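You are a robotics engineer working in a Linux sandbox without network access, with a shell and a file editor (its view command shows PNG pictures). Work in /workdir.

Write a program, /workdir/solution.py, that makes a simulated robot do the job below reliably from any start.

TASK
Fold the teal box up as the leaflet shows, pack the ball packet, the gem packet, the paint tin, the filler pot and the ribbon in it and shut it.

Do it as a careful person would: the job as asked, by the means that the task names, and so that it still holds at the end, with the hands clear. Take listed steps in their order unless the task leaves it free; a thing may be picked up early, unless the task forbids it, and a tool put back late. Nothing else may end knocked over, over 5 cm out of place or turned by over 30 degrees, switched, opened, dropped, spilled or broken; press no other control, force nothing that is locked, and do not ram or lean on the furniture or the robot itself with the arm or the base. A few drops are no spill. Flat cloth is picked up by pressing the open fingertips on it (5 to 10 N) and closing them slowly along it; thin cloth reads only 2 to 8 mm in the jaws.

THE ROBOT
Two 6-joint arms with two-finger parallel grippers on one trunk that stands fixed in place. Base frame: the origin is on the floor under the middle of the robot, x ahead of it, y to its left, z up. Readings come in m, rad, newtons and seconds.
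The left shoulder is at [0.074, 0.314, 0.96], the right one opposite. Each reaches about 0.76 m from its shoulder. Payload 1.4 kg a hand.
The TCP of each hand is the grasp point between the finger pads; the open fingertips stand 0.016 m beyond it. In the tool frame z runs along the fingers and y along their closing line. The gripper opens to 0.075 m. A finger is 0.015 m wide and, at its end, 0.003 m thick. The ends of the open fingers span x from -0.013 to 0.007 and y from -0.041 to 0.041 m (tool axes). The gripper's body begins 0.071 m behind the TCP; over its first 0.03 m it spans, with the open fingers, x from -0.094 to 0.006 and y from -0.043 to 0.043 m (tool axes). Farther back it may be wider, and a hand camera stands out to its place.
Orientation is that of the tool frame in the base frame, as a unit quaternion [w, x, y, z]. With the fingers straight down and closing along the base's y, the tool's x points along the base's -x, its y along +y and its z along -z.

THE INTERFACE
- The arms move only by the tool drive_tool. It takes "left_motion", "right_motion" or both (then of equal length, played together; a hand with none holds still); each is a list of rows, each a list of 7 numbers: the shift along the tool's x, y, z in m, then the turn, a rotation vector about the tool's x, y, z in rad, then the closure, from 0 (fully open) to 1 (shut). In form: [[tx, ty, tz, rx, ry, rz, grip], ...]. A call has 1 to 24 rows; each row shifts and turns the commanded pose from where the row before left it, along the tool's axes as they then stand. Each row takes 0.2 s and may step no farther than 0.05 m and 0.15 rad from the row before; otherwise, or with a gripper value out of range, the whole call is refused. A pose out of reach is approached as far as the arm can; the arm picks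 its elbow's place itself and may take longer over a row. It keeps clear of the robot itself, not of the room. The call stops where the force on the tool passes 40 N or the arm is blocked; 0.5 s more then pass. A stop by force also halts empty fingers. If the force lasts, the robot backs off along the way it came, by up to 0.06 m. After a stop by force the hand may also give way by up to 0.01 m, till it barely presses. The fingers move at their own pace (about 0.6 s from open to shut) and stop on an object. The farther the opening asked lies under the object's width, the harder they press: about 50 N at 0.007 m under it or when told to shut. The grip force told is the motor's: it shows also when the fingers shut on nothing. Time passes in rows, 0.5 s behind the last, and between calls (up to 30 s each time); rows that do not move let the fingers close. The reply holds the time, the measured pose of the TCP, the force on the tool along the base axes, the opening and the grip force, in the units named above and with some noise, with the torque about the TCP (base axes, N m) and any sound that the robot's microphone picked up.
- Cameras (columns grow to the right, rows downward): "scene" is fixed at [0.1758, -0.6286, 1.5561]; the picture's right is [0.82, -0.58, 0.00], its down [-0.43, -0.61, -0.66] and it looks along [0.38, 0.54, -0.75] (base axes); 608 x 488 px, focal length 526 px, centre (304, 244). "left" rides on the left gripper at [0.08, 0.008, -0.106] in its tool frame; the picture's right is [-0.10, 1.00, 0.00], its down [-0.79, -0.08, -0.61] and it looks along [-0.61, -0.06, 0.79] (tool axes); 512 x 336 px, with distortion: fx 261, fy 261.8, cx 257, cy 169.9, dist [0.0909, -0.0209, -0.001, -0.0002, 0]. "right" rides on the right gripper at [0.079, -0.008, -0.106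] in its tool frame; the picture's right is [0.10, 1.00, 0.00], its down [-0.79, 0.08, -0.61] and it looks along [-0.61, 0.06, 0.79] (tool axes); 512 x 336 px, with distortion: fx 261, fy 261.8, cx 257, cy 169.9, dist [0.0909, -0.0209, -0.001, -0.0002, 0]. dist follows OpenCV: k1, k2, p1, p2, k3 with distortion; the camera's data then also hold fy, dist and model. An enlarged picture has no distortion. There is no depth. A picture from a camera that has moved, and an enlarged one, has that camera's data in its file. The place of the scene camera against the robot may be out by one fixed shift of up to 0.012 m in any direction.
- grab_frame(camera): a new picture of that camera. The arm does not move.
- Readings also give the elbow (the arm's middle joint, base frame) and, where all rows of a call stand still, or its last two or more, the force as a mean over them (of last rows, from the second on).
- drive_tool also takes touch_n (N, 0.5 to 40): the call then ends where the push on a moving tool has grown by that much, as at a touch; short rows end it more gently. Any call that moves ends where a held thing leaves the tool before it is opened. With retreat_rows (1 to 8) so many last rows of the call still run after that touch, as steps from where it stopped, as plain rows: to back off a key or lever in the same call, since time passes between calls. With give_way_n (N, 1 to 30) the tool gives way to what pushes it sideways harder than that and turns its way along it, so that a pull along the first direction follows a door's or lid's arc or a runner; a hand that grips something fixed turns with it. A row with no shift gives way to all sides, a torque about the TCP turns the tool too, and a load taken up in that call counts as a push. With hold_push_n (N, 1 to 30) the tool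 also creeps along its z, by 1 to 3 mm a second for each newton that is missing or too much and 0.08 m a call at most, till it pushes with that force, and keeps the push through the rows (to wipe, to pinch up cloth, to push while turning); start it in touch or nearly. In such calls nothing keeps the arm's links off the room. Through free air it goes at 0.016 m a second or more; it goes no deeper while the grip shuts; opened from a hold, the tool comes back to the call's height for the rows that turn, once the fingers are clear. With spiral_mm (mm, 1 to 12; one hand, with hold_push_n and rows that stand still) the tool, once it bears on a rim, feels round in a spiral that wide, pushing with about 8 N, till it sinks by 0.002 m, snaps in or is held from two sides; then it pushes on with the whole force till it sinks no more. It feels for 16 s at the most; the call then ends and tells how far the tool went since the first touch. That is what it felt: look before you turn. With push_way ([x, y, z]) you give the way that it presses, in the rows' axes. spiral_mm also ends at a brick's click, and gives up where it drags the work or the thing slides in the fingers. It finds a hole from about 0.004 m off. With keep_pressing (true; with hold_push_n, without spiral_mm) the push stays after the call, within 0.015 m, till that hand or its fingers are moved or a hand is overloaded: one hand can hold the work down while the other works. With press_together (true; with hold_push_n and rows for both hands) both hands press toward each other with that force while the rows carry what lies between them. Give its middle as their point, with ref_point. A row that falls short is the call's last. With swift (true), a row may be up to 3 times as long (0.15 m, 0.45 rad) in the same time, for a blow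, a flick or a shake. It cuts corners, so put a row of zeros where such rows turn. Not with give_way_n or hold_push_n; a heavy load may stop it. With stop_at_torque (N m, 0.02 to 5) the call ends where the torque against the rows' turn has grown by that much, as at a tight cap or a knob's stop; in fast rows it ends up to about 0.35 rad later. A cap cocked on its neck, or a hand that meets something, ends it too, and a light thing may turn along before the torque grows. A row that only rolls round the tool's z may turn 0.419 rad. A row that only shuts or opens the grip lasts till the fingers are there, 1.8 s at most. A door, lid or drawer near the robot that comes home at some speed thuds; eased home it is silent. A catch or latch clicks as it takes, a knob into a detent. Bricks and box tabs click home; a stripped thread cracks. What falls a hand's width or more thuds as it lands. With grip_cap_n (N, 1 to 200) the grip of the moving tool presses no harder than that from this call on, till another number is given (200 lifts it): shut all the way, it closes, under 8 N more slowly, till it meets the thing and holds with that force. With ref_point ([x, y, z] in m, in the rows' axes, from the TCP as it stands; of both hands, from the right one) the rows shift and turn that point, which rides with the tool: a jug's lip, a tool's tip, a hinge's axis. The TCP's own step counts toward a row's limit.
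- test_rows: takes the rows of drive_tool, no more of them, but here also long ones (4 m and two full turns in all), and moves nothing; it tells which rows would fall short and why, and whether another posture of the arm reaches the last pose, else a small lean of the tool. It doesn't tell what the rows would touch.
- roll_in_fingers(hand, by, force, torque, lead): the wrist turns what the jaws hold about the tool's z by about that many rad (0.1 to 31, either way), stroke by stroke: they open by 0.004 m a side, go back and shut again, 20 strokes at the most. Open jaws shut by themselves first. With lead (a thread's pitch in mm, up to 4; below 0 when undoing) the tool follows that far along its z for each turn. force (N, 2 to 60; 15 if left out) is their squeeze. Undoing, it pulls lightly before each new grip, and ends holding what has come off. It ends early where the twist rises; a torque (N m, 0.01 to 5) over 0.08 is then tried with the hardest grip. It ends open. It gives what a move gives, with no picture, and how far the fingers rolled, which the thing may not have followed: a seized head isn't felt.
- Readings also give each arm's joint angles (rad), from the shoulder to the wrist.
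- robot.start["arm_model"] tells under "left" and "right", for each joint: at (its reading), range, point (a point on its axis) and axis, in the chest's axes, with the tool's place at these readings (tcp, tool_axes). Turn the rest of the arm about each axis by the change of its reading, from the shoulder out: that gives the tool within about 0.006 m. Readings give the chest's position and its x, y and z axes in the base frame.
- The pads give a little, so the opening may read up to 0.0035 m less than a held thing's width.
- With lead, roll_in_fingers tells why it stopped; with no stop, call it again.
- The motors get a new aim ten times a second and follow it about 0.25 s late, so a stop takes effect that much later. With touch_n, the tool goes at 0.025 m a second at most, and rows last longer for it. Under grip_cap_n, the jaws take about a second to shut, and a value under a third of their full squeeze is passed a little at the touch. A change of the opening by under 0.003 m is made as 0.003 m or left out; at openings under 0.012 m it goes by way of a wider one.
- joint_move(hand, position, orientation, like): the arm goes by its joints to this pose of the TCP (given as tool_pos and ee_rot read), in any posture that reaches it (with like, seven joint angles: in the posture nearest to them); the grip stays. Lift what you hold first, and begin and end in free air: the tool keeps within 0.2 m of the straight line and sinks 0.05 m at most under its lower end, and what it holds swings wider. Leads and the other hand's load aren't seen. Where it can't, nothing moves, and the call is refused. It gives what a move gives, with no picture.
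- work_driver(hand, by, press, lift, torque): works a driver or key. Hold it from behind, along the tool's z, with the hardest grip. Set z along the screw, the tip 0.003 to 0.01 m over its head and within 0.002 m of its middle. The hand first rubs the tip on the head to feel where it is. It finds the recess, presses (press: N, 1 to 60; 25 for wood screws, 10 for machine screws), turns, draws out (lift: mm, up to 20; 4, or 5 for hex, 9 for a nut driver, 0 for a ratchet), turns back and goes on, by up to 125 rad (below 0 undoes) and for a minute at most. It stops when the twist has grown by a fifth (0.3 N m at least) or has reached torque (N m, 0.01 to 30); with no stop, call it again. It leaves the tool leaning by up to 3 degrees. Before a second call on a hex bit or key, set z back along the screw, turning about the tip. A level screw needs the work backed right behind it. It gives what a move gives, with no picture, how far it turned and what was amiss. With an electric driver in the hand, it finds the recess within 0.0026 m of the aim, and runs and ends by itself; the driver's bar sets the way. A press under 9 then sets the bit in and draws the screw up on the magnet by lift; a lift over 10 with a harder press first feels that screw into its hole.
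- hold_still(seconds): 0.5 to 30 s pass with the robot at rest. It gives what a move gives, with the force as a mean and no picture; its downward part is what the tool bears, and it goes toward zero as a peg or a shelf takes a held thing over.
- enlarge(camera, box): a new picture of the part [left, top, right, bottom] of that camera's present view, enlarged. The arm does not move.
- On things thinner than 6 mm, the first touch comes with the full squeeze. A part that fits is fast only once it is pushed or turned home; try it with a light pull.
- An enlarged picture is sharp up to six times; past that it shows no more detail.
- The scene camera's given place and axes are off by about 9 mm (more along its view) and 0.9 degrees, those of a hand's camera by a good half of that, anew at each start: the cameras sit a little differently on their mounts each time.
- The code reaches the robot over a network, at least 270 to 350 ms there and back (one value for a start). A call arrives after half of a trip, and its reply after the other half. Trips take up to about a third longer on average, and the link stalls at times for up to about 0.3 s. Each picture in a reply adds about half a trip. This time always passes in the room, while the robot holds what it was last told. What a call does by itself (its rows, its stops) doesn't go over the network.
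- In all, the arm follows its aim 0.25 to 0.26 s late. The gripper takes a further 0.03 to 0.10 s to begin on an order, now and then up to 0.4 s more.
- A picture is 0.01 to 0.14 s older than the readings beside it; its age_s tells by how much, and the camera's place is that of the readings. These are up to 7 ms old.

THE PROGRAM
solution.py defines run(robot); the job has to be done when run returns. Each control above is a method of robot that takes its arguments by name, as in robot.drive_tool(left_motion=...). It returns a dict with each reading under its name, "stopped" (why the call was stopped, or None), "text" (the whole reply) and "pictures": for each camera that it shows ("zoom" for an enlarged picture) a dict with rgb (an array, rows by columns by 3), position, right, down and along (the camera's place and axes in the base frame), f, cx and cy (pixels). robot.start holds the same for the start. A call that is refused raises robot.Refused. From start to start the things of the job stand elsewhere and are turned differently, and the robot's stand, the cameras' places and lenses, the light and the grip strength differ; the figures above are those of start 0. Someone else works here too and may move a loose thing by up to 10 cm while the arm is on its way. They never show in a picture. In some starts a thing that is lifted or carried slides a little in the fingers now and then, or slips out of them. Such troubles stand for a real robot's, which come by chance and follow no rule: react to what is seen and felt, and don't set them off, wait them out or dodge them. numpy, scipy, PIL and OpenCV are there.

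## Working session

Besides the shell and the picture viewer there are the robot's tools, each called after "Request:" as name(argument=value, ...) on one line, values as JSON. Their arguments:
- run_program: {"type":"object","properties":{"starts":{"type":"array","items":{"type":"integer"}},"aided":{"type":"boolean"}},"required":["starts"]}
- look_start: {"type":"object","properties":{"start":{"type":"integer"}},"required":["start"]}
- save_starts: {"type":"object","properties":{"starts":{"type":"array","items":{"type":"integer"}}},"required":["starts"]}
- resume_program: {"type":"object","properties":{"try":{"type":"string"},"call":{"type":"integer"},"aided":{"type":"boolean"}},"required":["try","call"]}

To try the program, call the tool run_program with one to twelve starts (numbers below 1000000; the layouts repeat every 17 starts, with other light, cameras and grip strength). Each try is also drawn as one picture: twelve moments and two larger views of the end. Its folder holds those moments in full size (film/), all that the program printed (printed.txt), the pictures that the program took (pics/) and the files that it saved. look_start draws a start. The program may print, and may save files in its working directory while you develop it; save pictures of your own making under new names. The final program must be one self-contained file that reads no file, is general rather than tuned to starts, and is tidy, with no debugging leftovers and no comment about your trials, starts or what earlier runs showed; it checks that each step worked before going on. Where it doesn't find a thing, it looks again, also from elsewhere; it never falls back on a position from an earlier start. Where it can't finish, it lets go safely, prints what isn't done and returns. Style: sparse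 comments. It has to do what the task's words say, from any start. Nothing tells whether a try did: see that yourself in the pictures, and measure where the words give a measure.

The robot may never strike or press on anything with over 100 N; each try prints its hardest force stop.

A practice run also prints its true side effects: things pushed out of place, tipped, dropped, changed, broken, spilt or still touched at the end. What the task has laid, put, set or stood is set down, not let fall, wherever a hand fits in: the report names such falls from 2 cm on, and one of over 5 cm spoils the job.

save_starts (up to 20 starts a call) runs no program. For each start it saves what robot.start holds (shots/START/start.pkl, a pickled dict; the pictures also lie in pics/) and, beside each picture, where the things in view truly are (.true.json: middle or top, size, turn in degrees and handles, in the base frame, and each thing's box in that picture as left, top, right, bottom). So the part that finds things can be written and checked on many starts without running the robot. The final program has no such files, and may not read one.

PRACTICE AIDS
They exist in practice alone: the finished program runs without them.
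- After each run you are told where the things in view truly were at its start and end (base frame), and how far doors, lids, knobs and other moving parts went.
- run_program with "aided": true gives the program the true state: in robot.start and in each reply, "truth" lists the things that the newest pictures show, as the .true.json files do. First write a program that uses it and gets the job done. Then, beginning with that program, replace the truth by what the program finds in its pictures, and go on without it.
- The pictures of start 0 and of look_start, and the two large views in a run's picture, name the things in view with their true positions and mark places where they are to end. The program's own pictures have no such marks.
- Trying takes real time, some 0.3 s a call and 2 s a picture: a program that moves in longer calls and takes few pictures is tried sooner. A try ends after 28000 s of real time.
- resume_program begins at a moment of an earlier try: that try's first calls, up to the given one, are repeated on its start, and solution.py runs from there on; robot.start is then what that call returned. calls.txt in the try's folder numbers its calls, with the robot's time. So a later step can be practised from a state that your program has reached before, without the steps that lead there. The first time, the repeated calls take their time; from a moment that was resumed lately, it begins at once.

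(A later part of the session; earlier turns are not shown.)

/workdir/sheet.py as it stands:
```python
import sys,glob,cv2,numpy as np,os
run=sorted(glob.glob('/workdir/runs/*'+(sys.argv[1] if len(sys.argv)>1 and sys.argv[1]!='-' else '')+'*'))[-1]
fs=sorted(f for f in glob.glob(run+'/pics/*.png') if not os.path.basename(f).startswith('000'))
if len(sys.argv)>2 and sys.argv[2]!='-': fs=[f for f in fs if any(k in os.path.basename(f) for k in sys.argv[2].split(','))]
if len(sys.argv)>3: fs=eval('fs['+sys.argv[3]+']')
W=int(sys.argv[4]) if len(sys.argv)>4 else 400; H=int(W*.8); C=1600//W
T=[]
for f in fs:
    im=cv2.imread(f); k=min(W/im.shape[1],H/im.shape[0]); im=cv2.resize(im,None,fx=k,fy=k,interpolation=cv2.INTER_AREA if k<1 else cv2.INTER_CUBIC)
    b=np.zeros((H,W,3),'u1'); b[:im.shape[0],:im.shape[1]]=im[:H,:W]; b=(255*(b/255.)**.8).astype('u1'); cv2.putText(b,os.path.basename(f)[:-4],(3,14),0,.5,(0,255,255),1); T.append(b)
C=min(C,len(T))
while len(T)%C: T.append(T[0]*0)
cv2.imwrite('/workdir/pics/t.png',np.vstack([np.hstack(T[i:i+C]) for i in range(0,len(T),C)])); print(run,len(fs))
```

```bash
cd /workdir && ls -la . src old && cat b.sh o.sh tlib.py
```

```text
.:
total 96
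drwxr-xr-x  9 agent agent  4096 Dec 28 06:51 .
drwxr-xr-x 22 root  root   4096 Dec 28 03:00 ..
drwxr-xr-x  2 agent agent  4096 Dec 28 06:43 __pycache__
-rwxr-xr-x  1 agent agent    92 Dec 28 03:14 b.sh
-rw-r--r--  1 agent agent  3270 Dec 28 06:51 dev_start.py
-rwxr-xr-x  1 agent agent    86 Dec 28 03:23 o.sh
drwxr-xr-x  3 agent agent  4096 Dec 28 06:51 old
drwxr-xr-x  2 agent agent  4096 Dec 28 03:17 pics
drwxr-xr-x 55 agent agent  4096 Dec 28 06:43 runs
-rw-r--r--  1 agent agent  1003 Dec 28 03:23 sheet.py
drwxr-xr-x 19 agent agent  4096 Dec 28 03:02 shots
-rw-r--r--  1 agent agent 32763 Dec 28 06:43 solution.py
drwxr-xr-x  2 agent agent  4096 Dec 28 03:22 src
drwxr-xr-x  3 agent agent  4096 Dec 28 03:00 start0
-rw-r--r--  1 agent agent  1055 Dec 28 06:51 tlib.py

old:
total 104
drwxr-xr-x 3 agent agent 4096 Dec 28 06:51 .
drwxr-xr-x 9 agent agent 4096 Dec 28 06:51 ..
-rw-r--r-- 1 agent agent 1895 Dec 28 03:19 cal0.py
-rw-r--r-- 1 agent agent 1515 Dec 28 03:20 cal1.py
-rw-r--r-- 1 agent agent 1690 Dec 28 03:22 cal2.py
-rw-r--r-- 1 agent agent  728 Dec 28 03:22 dev_cal.py
-rw-r--r-- 1 agent agent 1894 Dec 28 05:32 dev_ear.py
-rw-r--r-- 1 agent agent 3536 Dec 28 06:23 dev_front.py
-rw-r--r-- 1 agent agent 2852 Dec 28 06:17 dev_lid.py
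-rw-r--r-- 1 agent agent 5018 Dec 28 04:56 dev_motion.py
-rw-r--r-- 1 agent agent 3512 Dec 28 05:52 dev_pinch.py
-rw-r--r-- 1 agent agent 2489 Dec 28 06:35 dev_shut.py
-rw-r--r-- 1 agent agent 3270 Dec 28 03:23 dev_start.py
-rw-r--r-- 1 agent agent 2135 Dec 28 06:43 exp.py
-rw-r--r-- 1 agent agent 2334 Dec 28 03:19 fit0.py
-rw-r--r-- 1 agent agent 2325 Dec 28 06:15 fitcol.py
-rw-r--r-- 1 agent agent  562 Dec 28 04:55 lag.py
-rw-r--r-- 1 agent agent 1342 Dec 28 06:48 lag2.py
-rw-r--r-- 1 agent agent  422 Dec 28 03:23 mkstart.py
-rw-r--r-- 1 agent agent  772 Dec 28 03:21 ortho.py
-rw-r--r-- 1 agent agent 2870 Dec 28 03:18 outline.py
-rw-r--r-- 1 agent agent  967 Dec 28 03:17 rect2.py
-rw-r--r-- 1 agent agent  752 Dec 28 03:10 rectleaf.py
drwxr-xr-x 2 agent agent 4096 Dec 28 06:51 src1
-rw-r--r-- 1 agent agent  877 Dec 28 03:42 stiff.py

src:
total 40
drwxr-xr-x 2 agent agent  4096 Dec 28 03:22 .
drwxr-xr-x 9 agent agent  4096 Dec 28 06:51 ..
-rw-r--r-- 1 agent agent  4522 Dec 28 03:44 a_kin.py
-rw-r--r-- 1 agent agent  5113 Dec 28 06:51 b_box.py
-rw-r--r-- 1 agent agent 10115 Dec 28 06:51 c_see.py
-rw-r--r-- 1 agent agent  2015 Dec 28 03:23 d_arm.py
#!/bin/bash
cd /workdir; cat src/*.py "$@" > solution.py; python3 -m py_compile solution.py
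#!/bin/bash
cd /workdir; python3 sheet.py "$@"; cat $(ls -d runs/* | tail -1)/out.txt
import pickle,sys,glob,time,json
for f in sorted(glob.glob('/workdir/src/*.py')): exec(open(f).read())
np.set_printoptions(suppress=True,linewidth=200,precision=1)
def overlay(view,box,k=2,gamma=.7):
    im=cv2.resize((255*(view.rgb/255)**gamma).astype('u1'),None,fx=k,fy=k,interpolation=cv2.INTER_CUBIC)
    if box is not None:
        r=Rim(box,view); off=r.offsets(view,2)
        for p,o in zip(r.uv,off): cv2.circle(im,tuple(((p+.5)*k).astype(int)),1,(255,255,0) if abs(o)<1.2 else (255,0,0),-1)
    return im
def sheet(T,C=3,name='t'):
    H=max(t.shape[0] for t in T); W=max(t.shape[1] for t in T)
    T=[np.pad(t,((0,H-t.shape[0]),(0,W-t.shape[1]),(0,0))) for t in T]; C=min(C,len(T))
    while len(T)%C: T.append(T[0]*0)
    cv2.imwrite(f'/workdir/pics/{name}.png',np.vstack([np.hstack(T[i:i+C]) for i in range(0,len(T),C)])[:,:,::-1])
def shot_truth(s):
    T={}
    for f in glob.glob(f'/workdir/shots/{s}/pics/*.true.json'):
        d=json.load(open(f))
        for t in (d if isinstance(d,list) else d['things']): T[t['name']]=t
    return T
```

```bash
cd /workdir && cat src/a_kin.py src/b_box.py
```

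```text
import cv2
import numpy as np
from scipy.optimize import least_squares
from scipy.spatial.transform import Rotation

X, Y, Z = np.eye(3)
RAD = np.pi / 180


def unit(v):
    v = np.asarray(v, float)
    return v / np.linalg.norm(v)


def rot(v):
    return cv2.Rodrigues(np.asarray(v, float))[0]


def rotvec(R):
    return Rotation.from_matrix(R).as_rotvec()


def frame(R=None, p=(0, 0, 0)):
    T = np.eye(4)
    if R is not None:
        T[:3, :3] = R
    T[:3, 3] = p
    return T


def inv(T):
    return frame(T[:3, :3].T, -T[:3, :3].T @ T[:3, 3])


def apply(T, p):
    return np.asarray(p, float) @ T[:3, :3].T + T[:3, 3]


def about(point, v):
    R = rot(v)
    return frame(R, point - R @ point)


def blend(A, B, s):
    R = A[:3, :3] @ rot(s * rotvec(A[:3, :3].T @ B[:3, :3]))
    return frame(R, (1 - s) * A[:3, 3] + s * B[:3, 3])


def gap(A, B):
    return np.linalg.norm(A[:3, 3] - B[:3, 3]), np.linalg.norm(rotvec(A[:3, :3].T @ B[:3, :3]))


def aim(z, x):
    """Tool axes with the fingers along z and the camera side as near x as may be."""
    z = unit(z)
    x = unit(x - z * (z @ x))
    return np.column_stack([x, np.cross(z, x), z])


def heading(a):
    return np.array([np.cos(a), np.sin(a), 0.0])


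def read_pose(reply, hand):
    w, x, y, z = reply[hand + "_ee_rot"]
    return frame(Rotation.from_quat([x, y, z, w]).as_matrix(), reply[hand + "_tool_pos"])


class Chain:
    """The six joints of one arm."""

    USED = [0, 1, 3, 4, 5, 6]

    def __init__(self, start, hand):
        model = start["arm_model"][hand]
        chest = np.array(start["chest position"])
        self.at = np.array(model["at"])[self.USED]
        self.range = np.array(model["range"])[self.USED]
        self.point = np.array(model["point"])[self.USED] + chest
        self.axis = np.array([unit(a) for a in np.array(model["axis"])[self.USED]])
        axes = np.array(model["tool_axes"])
        self.tool = frame(aim(axes[2], axes[0]), np.array(model["tcp"]) + chest)
        p, a = self.point, self.axis
        wrist = p[5] + a[5] * ((p[4] - p[5]) @ a[5])
        self.wrist = apply(inv(self.tool), wrist)
        self.offset = np.linalg.norm((p[1] - p[0])[:2])
        self.links = [np.linalg.norm(v) for v in (p[2] - p[1], p[3] - p[2], wrist - p[3])]
        radial = np.cross(a[1], Z)
        self.sign = np.array([a[0, 2], 1, 1, 1, -a[4] @ np.cross(a[1], unit(p[3] - wrist)),
                              a[5] @ self.tool[:3, 2]]).round()
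        self.zero = np.zeros(6)
        self.zero = self.at - self.solve(self.tool)[0]

    def frames(self, q):
        T, out = np.eye(4), []
        for point, axis, turn in zip(self.point, self.axis, q - self.at):
            T = T @ about(point, axis * turn)
            out.append(T)
        return out

    def forward(self, q):
        return self.frames(q)[-1] @ self.tool

    def torques(self, q, point, force, moment=(0, 0, 0)):
        """What the joints have to give for a force at a point of the tool."""
        frames = self.frames(q)
        at = apply(frames[-1] @ self.tool, point)
        return np.array([(T[:3, :3] @ a) @ (np.cross(at - apply(T, p), force) + moment)
                         for T, a, p in zip(frames, self.axis, self.point)])

    def solve(self, T):
        """Joint angles, the margin to the nearest limit (rad) and the arm's corner points."""
        wrist = apply(T, self.wrist)
        d = wrist - self.point[0]
        swing = np.arctan2(d[1], d[0])
        radial = heading(swing)
        normal = np.cross(Z, radial)
        z = T[:3, 2]
        u = unit(z - normal * (z @ normal))
        l1, l2, l3 = self.links
        shoulder = np.r_[self.point[0, :2], self.point[1, 2]] + self.offset * radial
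        knuckle = wrist - l3 * u
        r, h = (knuckle - shoulder) @ radial, (knuckle - shoulder)[2]
        c = (r * r + h * h - l1 * l1 - l2 * l2) / (2 * l1 * l2)
        bend = np.arccos(np.clip(c, -1, 1))
        rise = np.arctan2(h, r) + np.arctan2(l2 * np.sin(bend), l1 + l2 * np.cos(bend))
        pitch = rise - bend + np.pi / 2 - np.arctan2(u @ radial, -u[2])
        back = np.cross(normal, u)
        roll = np.arctan2(np.cross(back, T[:3, 0]) @ z, back @ T[:3, 0])
        q = self.zero + self.sign * [swing, -rise, bend, pitch, -np.arcsin(z @ normal), roll]
        margin = min((q - self.range[:, 0]).min(), (self.range[:, 1] - q).min(), 2 * (0.93 - c))
        elbow = shoulder + l1 * (np.cos(rise) * radial + np.sin(rise) * Z)
        return q, margin, np.array([shoulder, elbow, knuckle, wrist])


TABLE = 0.740
CARD = 0.0028


def mirrored(points):
    return [(-x, y) for x, y in points[::-1]]


def build_panels():
    """name: (parent, hinge point, hinge axis, outline) in the flat blank; x to the far side, y to the front."""
    def whole(half):
        return half + mirrored(half)

    ear = [(85.6, 83.5), (133, 83.5), (133, 122.5), (123.2, 142.3), (85.6, 142.3)]
    wing = [(76.5, -295), (122.7, -276.2), (122.7, -193.5), (114, -176.3), (104.3, -162), (95.4, -152.1),
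            (86, -146.3), (76.5, -145)]
    table = {
        "base": (None, (0, 0), X, whole([(81.5, -86.5), (81.5, 86.5)])),
        "front": ("base", (0, 86.5), X, whole([(83, 86.5), (83, 139.7)])),
        "top": ("front", (0, 139.7), X, whole([(78.8, 139.7), (78.5, 146.5)])),
        "inner": ("top", (0, 146.5), X, whole([(78.5, 146.5), (75.5, 196.5)])),
        "back": ("base", (0, -86.5), -X, whole([(81.7, -139.7), (81.7, -86.5)])),
        "lid": ("back", (0, -139.7), -X, whole([(78.2, -302.4), (78.2, -139.7)])),
        "flap": ("lid", (0, -302.4), -X, whole([(60.7, -345.3), (72.5, -302.4)])),
    }
    for side, s in SIDES.items():
        flip = list if s > 0 else mirrored
        table[side] = ("base", (81.5 * s, 0), -s * Y, flip([(81.5, -83.5), (134.8, -83.5), (134.8, 83.5), (81.5, 83.5)]))
        table[side + " front ear"] = (side, (0, 83.5), X, flip(ear))
        table[side + " back ear"] = (side, (0, -83.5), -X, flip([(x, -y) for x, y in ear[::-1]]))
        table[side + " wing"] = ("lid", (76.5 * s, 0), -s * Y, flip(wing))
        table[side + " tab"] = ("inner", (0, 196.5), X, flip([(27, 196.5), (63, 196.5), (60, 199.5), (30, 199.5)]))
    return {name: (parent, np.r_[hinge, 0] / 1000, axis, np.array(outline) / 1000)
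            for name, (parent, hinge, axis, outline) in table.items()}


def lineage(name):
    return [name] + lineage(PANELS[name][0]) if name else []


def walls(outline):
    """Outward normals and offsets of a convex outline's edges."""
    d = np.roll(outline, -1, 0) - outline
    normal = np.c_[d[:, 1], -d[:, 0]] / np.linalg.norm(d, axis=1)[:, None]
    return normal, (normal * outline).sum(1)


def beyond(outline, points):
    normal, offset = walls(outline)
    return (points[..., :2] @ normal.T - offset).max(-1)


def build_rim(step=0.005):
    """Each panel as a slab of planes (flagged where they show teal), and points along the edges of its faces."""
    slabs, rows = [], []
    for i, (name, (parent, _, _, outline)) in enumerate(PANELS.items()):
        kin = [PANELS[n][3] for n in NAMES if n == parent or PANELS[n][0] == name]
        planes = [(0, 0, 1, CARD / 2, 1), (0, 0, -1, CARD / 2, 1)]
        for a, b, normal, offset in zip(outline, np.roll(outline, -1, 0), *walls(outline)):
            length = np.linalg.norm(b - a)
            count = max(1, int(length / step))
            points = a + np.outer((np.arange(count) + 0.5) / count, b - a)
            joined = np.min([beyond(k, points + 0.001 * normal) for k in kin], 0) < 0
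            planes.append((*normal, 0, offset, joined.mean() > 0.6))
            rows += [(i, *p, z, *(b - a) / length, 0) for p in points for z in (CARD / 2, -CARD / 2) if length > 0.008]
        slabs.append(np.array(planes, float))
    rows = np.array(rows)
    return slabs, rows[:, 0].astype(int), rows[:, 1:4], rows[:, 4:7]


SIDES = {"near": -1, "far": 1}
PANELS = build_panels()
NAMES = list(PANELS)
CREASES = [n for n in NAMES[1:] if not n.endswith("tab")]
SWINGS = np.array([[crease in lineage(name) for crease in CREASES] for name in NAMES])
SLABS, RIM_PANEL, RIM_AT, RIM_WAY = build_rim()


def lying(x, y, yaw):
    return frame(rot(Z * yaw), [x, y, TABLE + CARD / 2])


class Box:
    """Where the base lies and how far each crease is folded (degrees)."""

    def __init__(self, pose, fold=None):
        self.pose = pose
        self.fold = dict.fromkeys(NAMES[1:], 0.0) | (fold or {})
        self.frames = {"base": pose}
        for name in NAMES[1:]:
            parent, hinge, axis, _ = PANELS[name]
            self.frames[name] = self.frames[parent] @ about(hinge, axis * self.fold[name] * RAD)

    @property
    def spot(self):
        return self.pose[0, 3], self.pose[1, 3], np.arctan2(self.pose[1, 0], self.pose[0, 0])

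    def folded(self, fold):
        return Box(self.pose, self.fold | fold)

    def moved(self, pose):
        return Box(pose, self.fold)

    def hit(self, eye, rays):
        """How far along each ray the card is met, and whether it shows teal there."""
        depth, teal = np.full(len(rays), np.inf), np.zeros(len(rays), bool)
        for name, planes in zip(NAMES, SLABS):
            back = inv(self.frames[name])
            slope = rays @ (planes[:, :3] @ back[:3, :3]).T + 1e-12
            t = (planes[:, 3] - planes[:, :3] @ apply(back, eye)) / slope
            entries = np.where(slope < 0, t, -np.inf)
            enter = entries.max(1)
            met = (enter < np.where(slope > 0, t, np.inf).min(1)) & (enter > 0) & (enter < depth)
            depth[met], teal[met] = enter[met], planes[entries[met].argmax(1), 4] > 0
        return depth, teal
```

```bash
cd /workdir && cat src/c_see.py src/d_arm.py
```

```text
class View:
    """A picture freed of its lens's distortion; read is where the camera was read to be, pose where it is."""

    def __init__(self, picture):
        u, _, vt = np.linalg.svd(np.column_stack([picture["right"], picture["down"], picture["along"]]))
        self.read = self.pose = frame(u @ vt, picture["position"])
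        self.f = np.array([picture["f"], picture.get("fy", picture["f"])])
        self.centre = np.array([picture["cx"], picture["cy"]]) - 0.5
        K = np.array([[self.f[0], 0, self.centre[0]], [0, self.f[1], self.centre[1]], [0, 0, 1]])
        rgb = np.asarray(picture["rgb"], np.float32)
        self.size = np.array(rgb.shape[1::-1])
        maps = cv2.initUndistortRectifyMap(K, np.array(picture.get("dist", np.zeros(5)), float), None, K,
                                           rgb.shape[1::-1], cv2.CV_32FC1)
        self.valid = cv2.erode(cv2.remap(np.ones(rgb.shape[:2], np.float32), *maps, cv2.INTER_NEAREST),
                               np.ones((5, 5)), borderValue=0)
        self.rgb = cv2.GaussianBlur(cv2.remap(rgb, *maps, cv2.INTER_CUBIC).clip(0, 255), (0, 0), 0.6)
        self.teal = tealness(self.rgb)

    @property
    def eye(self):
        return self.pose[:3, 3]

    def project(self, points):
        c = apply(inv(self.pose), points)
        return np.where(c[..., 2:] > 0.02, c[..., :2] / np.maximum(c[..., 2:], 0.02) * self.f + self.centre, -1e3)

    def rays(self, uv):
        n = (uv - self.centre) / self.f
        return np.concatenate([n, np.ones_like(n[..., :1])], -1) @ self.pose[:3, :3].T

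    def holds(self, uv):
        return sample(self.valid, uv) > 0.99

    def gradient(self, points, normal):
        """How a shift of each point moves its picture along the normal (px per m)."""
        c = apply(inv(self.pose), points)
        n = normal * self.f
        return np.c_[n, -(n * c[:, :2]).sum(1) / c[:, 2]] / c[:, 2:] @ self.pose[:3, :3].T


def sample(image, uv):
    if uv.size == 0:
        return np.zeros(uv.shape[:-1] + image.shape[2:], np.float32)
    grid = uv.astype(np.float32).reshape(len(uv), -1, 2)
    return cv2.remap(image, grid, None, cv2.INTER_LINEAR).reshape(uv.shape[:-1] + image.shape[2:])


def tealness(rgb):
    """About 0.3 or more on the card, near 0 on grey, below 0 on wood."""
    r, g, b = np.moveaxis(rgb, -1, 0)
    return (np.minimum(g, b + 0.25 * g) - r) / (g + 12)


class Rim:
    """The points of the card's edges where a view should pass from teal to something else."""

    def __init__(self, box, view, panels=NAMES, width=1.0):
        chosen = np.isin(RIM_PANEL, [NAMES.index(n) for n in panels])
        panel = RIM_PANEL[chosen]
        F = np.array(list(box.frames.values()))[panel]
        at = np.einsum("nij,nj->ni", F[:, :3, :3], RIM_AT[chosen]) + F[:, :3, 3]
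        uv = view.project(at)
        along = view.project(at + 0.001 * np.einsum("nij,nj->ni", F[:, :3, :3], RIM_WAY[chosen])) - uv
        length = np.linalg.norm(along, axis=1)
        keep = view.holds(uv) & (length > 0.1)
        panel, at, uv = panel[keep], at[keep], uv[keep]
        normal = along[keep, ::-1] * [1, -1] / length[keep, None]
        steps = np.array([-2.5 * width, -0.3, 0.3, 1.3 * width])
        steps = np.r_[steps, -steps[[3, 0]]]
        depth, teal = box.hit(view.eye, view.rays(uv + normal * steps[:, None, None]).reshape(-1, 3))
        depth, teal = depth.reshape(6, -1), teal.reshape(6, -1)
        bare = depth[1:3].min(0) > (at - view.eye) @ view.pose[:3, 2] - 0.005
        falls = teal[0] & teal[1] & ~teal[2] & ~teal[3]
        rises = teal[5] & teal[2] & ~teal[1] & ~teal[4]
        keep = bare & (falls | rises)
        self.panel, self.at, self.uv = panel[keep], at[keep], uv[keep]
        self.normal = (normal * np.where(falls, 1, -1)[:, None])[keep]

    def score(self, view):
        inner, outer = (sample(view.teal, self.uv + k * self.normal) for k in (-2.5, 1.3))
        return np.where(np.abs(inner) < 0.1, -0.02, np.clip(inner.clip(None, 0.45) - outer, 0, 0.3) - 0.12).sum()

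    def offsets(self, view, reach):
        """How far along its normal each point's nearest edge lies; nan where there is none."""
        steps = np.arange(-reach - 3, reach + 3.1, 0.5)
        uv = self.uv[:, None] + self.normal[:, None] * steps[:, None]
        rgb = sample(view.rgb, uv)
        green, teal = rgb[..., 1] - rgb[..., 0], tealness(rgb)
        drop = green[:, 3:-7] - green[:, 7:-3]
        before, peak, after = drop[:, :-2], drop[:, 1:-1], drop[:, 2:]
        inner, outer = teal[:, 2:-10], np.minimum(teal[:, 9:-3], teal[:, 11:-1])
        good = (peak >= before) & (peak > after) & (peak > 3) & (inner > 0.16) & (outer < 0.65 * inner - 0.02)
        good &= view.holds(uv[:, 6:-6])
        place = steps[6:-6] + 0.25 * (before - after) / np.minimum(before - 2 * peak + after, -1e-3)
        place = np.where(good, place, np.inf)
        best = place[np.arange(len(place)), np.abs(place).argmin(1)]
        return np.where(np.isfinite(best), best, np.nan)


LYING = np.array([0.03, 0.03, 0.002, 0.008, 0.008, 0.2])
LOOSE = np.array([0.05, 0.05, 0.05, 0.2, 0.2, 0.2])


class Fit:
    """The box fitted to the edges in a view; slack tells how many degrees each crease may be off."""

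    def __init__(self, box, view, slack=None, play=LYING, reaches=(12, 8, 5, 3, 2, 2), panels=NAMES):
        spread = np.r_[play, [(slack or {}).get(n, 1.0) * RAD for n in CREASES]]
        total = np.zeros(len(spread))
        self.box, self.count, self.share = box, 0, 0.0
        for reach in reaches:
            rim = Rim(box, view, panels)
            off = rim.offsets(view, reach)
            found = np.isfinite(off)
            if found.sum() < 20:
                return
            at, g, off = rim.at[found], view.gradient(rim.at[found], rim.normal[found]), off[found]
            hinges = [(apply(box.frames[n], PANELS[n][1]), box.frames[n][:3, :3] @ PANELS[n][2]) for n in CREASES]
            swing = np.column_stack([np.cross(at - point, g) @ axis for point, axis in hinges])
            J = np.c_[g, np.cross(at - box.pose[:3, 3], g), swing * SWINGS[rim.panel[found]]]
            scale, step = max(0.5, reach / 4), np.zeros(len(spread))
            for _ in range(5):
                weight = 0.3 / scale ** 2 / (1 + ((off - J @ step) / scale) ** 2) ** 2
                info = J.T @ (J * weight[:, None]) + np.diag(spread ** -2)
                step = np.linalg.solve(info, J.T @ (weight * off) - total / spread ** 2)
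            total += step
            pose = frame(rot(step[3:6]) @ box.pose[:3, :3], box.pose[:3, 3] + step[:3])
            box = Box(pose, {n: box.fold[n] + turn / RAD for n, turn in zip(CREASES, step[6:])})
        met = np.zeros(len(found), bool)
        met[found] = np.abs(off - J @ step) < 1.2
        shown = met | (np.abs(sample(view.teal, rim.uv - 2.5 * rim.normal)) > 0.1)
        self.box, self.count, self.share = box, met.sum(), met.sum() / shown.sum()
        self.doubt = np.sqrt(np.diag(np.linalg.inv(info)))
        self.panel, self.met = rim.panel[shown], met[shown]

    @property
    def good(self):
        return self.count > 60 and self.share > 0.6 and self.doubt[:2].max() < 0.003

    def shows(self, crease):
        """Whether the edges of this panel are where the fit has them."""
        met = self.met[self.panel == NAMES.index(crease)]
        return met.sum() >= 6 and met.mean() > 0.5 and self.doubt[6 + CREASES.index(crease)] < 3 * RAD


def swung(box, view, crease, low, high):
    """The box with this crease at the angle that suits the view best."""
    panels = [n for n in NAMES if crease in lineage(n)]
    boxes = [box.folded({crease: angle}) for angle in np.arange(low, high + 1, 2.0)]
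    return max(boxes, key=lambda b: Rim(b, view, panels).score(view))


def guesses(box, view, span, turn, count=5):
    """Poses on the table near the box's own at which its outline suits the view."""
    step = max(0.006, span / 14)
    zoom = view.f[0] / np.linalg.norm(view.eye - box.pose[:3, 3])
    rim = Rim(box, view, width=5 * zoom / 500)
    if len(rim.at) < 20:
        return []
    pick = np.linspace(0, len(rim.at) - 1, 120).astype(int)
    at, across = rim.at[pick], view.rays(rim.normal[pick] + view.centre) - view.pose[:3, 2]
    across *= 0.8 * step / np.linalg.norm(across, axis=1)[:, None]
    teal = cv2.GaussianBlur((view.teal.clip(0.05, 0.3) - 0.05) * view.valid, (0, 0), 0.5 * step * zoom)
    shifts = np.array([(x, y, 0) for x in np.arange(-span, span + 1e-6, step) for y in np.arange(-span, span + 1e-6, step)])
    scored = []
    for yaw in np.arange(-turn, turn + 1e-6, step / 0.2):
        T = about(box.pose[:3, 3], Z * yaw)
        inner, outer = (view.project(apply(T, at + k * across) + shifts[:, None]) for k in (-1, 1))
        score = ((sample(teal, inner) - sample(teal, outer)) * view.holds(outer)).sum(1)
        scored += [(score[i], frame(None, shifts[i]) @ T @ box.pose) for i in np.argsort(-score)[:3]]
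    poses = []
    for _, pose in sorted(scored, key=lambda s: -s[0]):
        if all(gap(pose, p)[0] > 2.5 * step or gap(pose, p)[1] > 12 * step for p in poses):
            poses.append(pose)
    return poses[:count]


def find_box(box, view, unsure=None, play=LYING, span=0.13, turn=0.6):
    """Fits the box near where it was, else farther off; unsure gives the range of creases that have moved."""
    unsure = unsure or {}
    settled = [n for n in NAMES if not set(lineage(n)) & set(unsure)]

    def attempt(pose):
        fit = Fit(box.moved(pose), view, None, play, panels=settled)
        found = fit.box if fit.count > 30 else box.moved(pose)
        for crease, (low, high) in unsure.items():
            found = swung(found, view, crease, low, high)
        return Fit(found, view, dict.fromkeys(unsure, 8), play, (4, 3, 2, 2)) if unsure else fit

    fits = [attempt(box.pose)]
    for reach, swing in ((0.03, 0.15), (span, turn)):
        if fits[0].good and fits[0].share > 0.8:
            break
        fits += [attempt(pose) for pose in guesses(box, view, reach, swing, 3)]
        fits.sort(key=lambda f: -f.count * f.share)
    return fits[0]


HANDS = ("left", "right")
OPENING = 0.075
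TIP = 0.016


class Arm:
    """Maps between the pose that the motors read and the pose that the hand truly has."""

    # joint offsets, base shift, camera shift and turn, give of shoulder and wrist under weight
    PRIOR = np.r_[np.zeros(15), 0.11 * RAD, 1.0 * RAD]
    SPREAD = np.r_[0.02, 0.04, 0.04, 0.08, 0.04, 0.03, [0.015] * 3, [0.004] * 3, [0.007] * 3, 0.04 * RAD, 0.4 * RAD]

    def __init__(self, start, hand):
        self.hand = hand
        self.chain = Chain(start, hand)
        self.base = self.chain.point[0]
        self.mount = inv(read_pose(start, hand)) @ View(start["pictures"][hand]).pose
        self.errors = self.PRIOR.copy()
        self.errors[[1, 3]] = -0.02, 0.01

    def joint_error(self, T, e):
        shoulder, elbow, knuckle, wrist = self.chain.solve(T)[2]
        radial = unit((wrist - self.base) * [1, 1, 0])
        masses = np.array([1.4, 1.0, 0.47, 0.4, 0.7]) * 9.81
        reach = np.array([(shoulder + elbow) / 2, (elbow + knuckle) / 2, (knuckle + wrist) / 2, wrist,
                          apply(T, [-0.04, 0, -0.09])]) @ radial
        dq = e[:6].copy()
        dq[1] += e[15] * masses @ (reach - shoulder @ radial)
        dq[3] += e[16] * masses[2:] @ (reach[2:] - knuckle @ radial)
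        return dq

    def true(self, read, e=None):
        e = self.errors if e is None else e
        q = self.chain.solve(read)[0]
        bent = self.chain.forward(q + self.joint_error(read, e)) @ inv(self.chain.forward(q))
        return frame(None, e[6:9]) @ bent @ read

    def to_read(self, T):
        read = T
        for _ in range(3):
            read = read @ inv(self.true(read)) @ T
            read[:3, :3] = aim(read[:3, 2], read[:3, 0])
        return read

    def camera(self, view, e=None):
        e = self.errors if e is None else e
        return self.true(view.pose @ inv(self.mount), e) @ self.mount @ frame(rot(e[12:15]), e[9:12])

    def radial(self, p):
        return unit((p - self.base) * [1, 1, 0])
```

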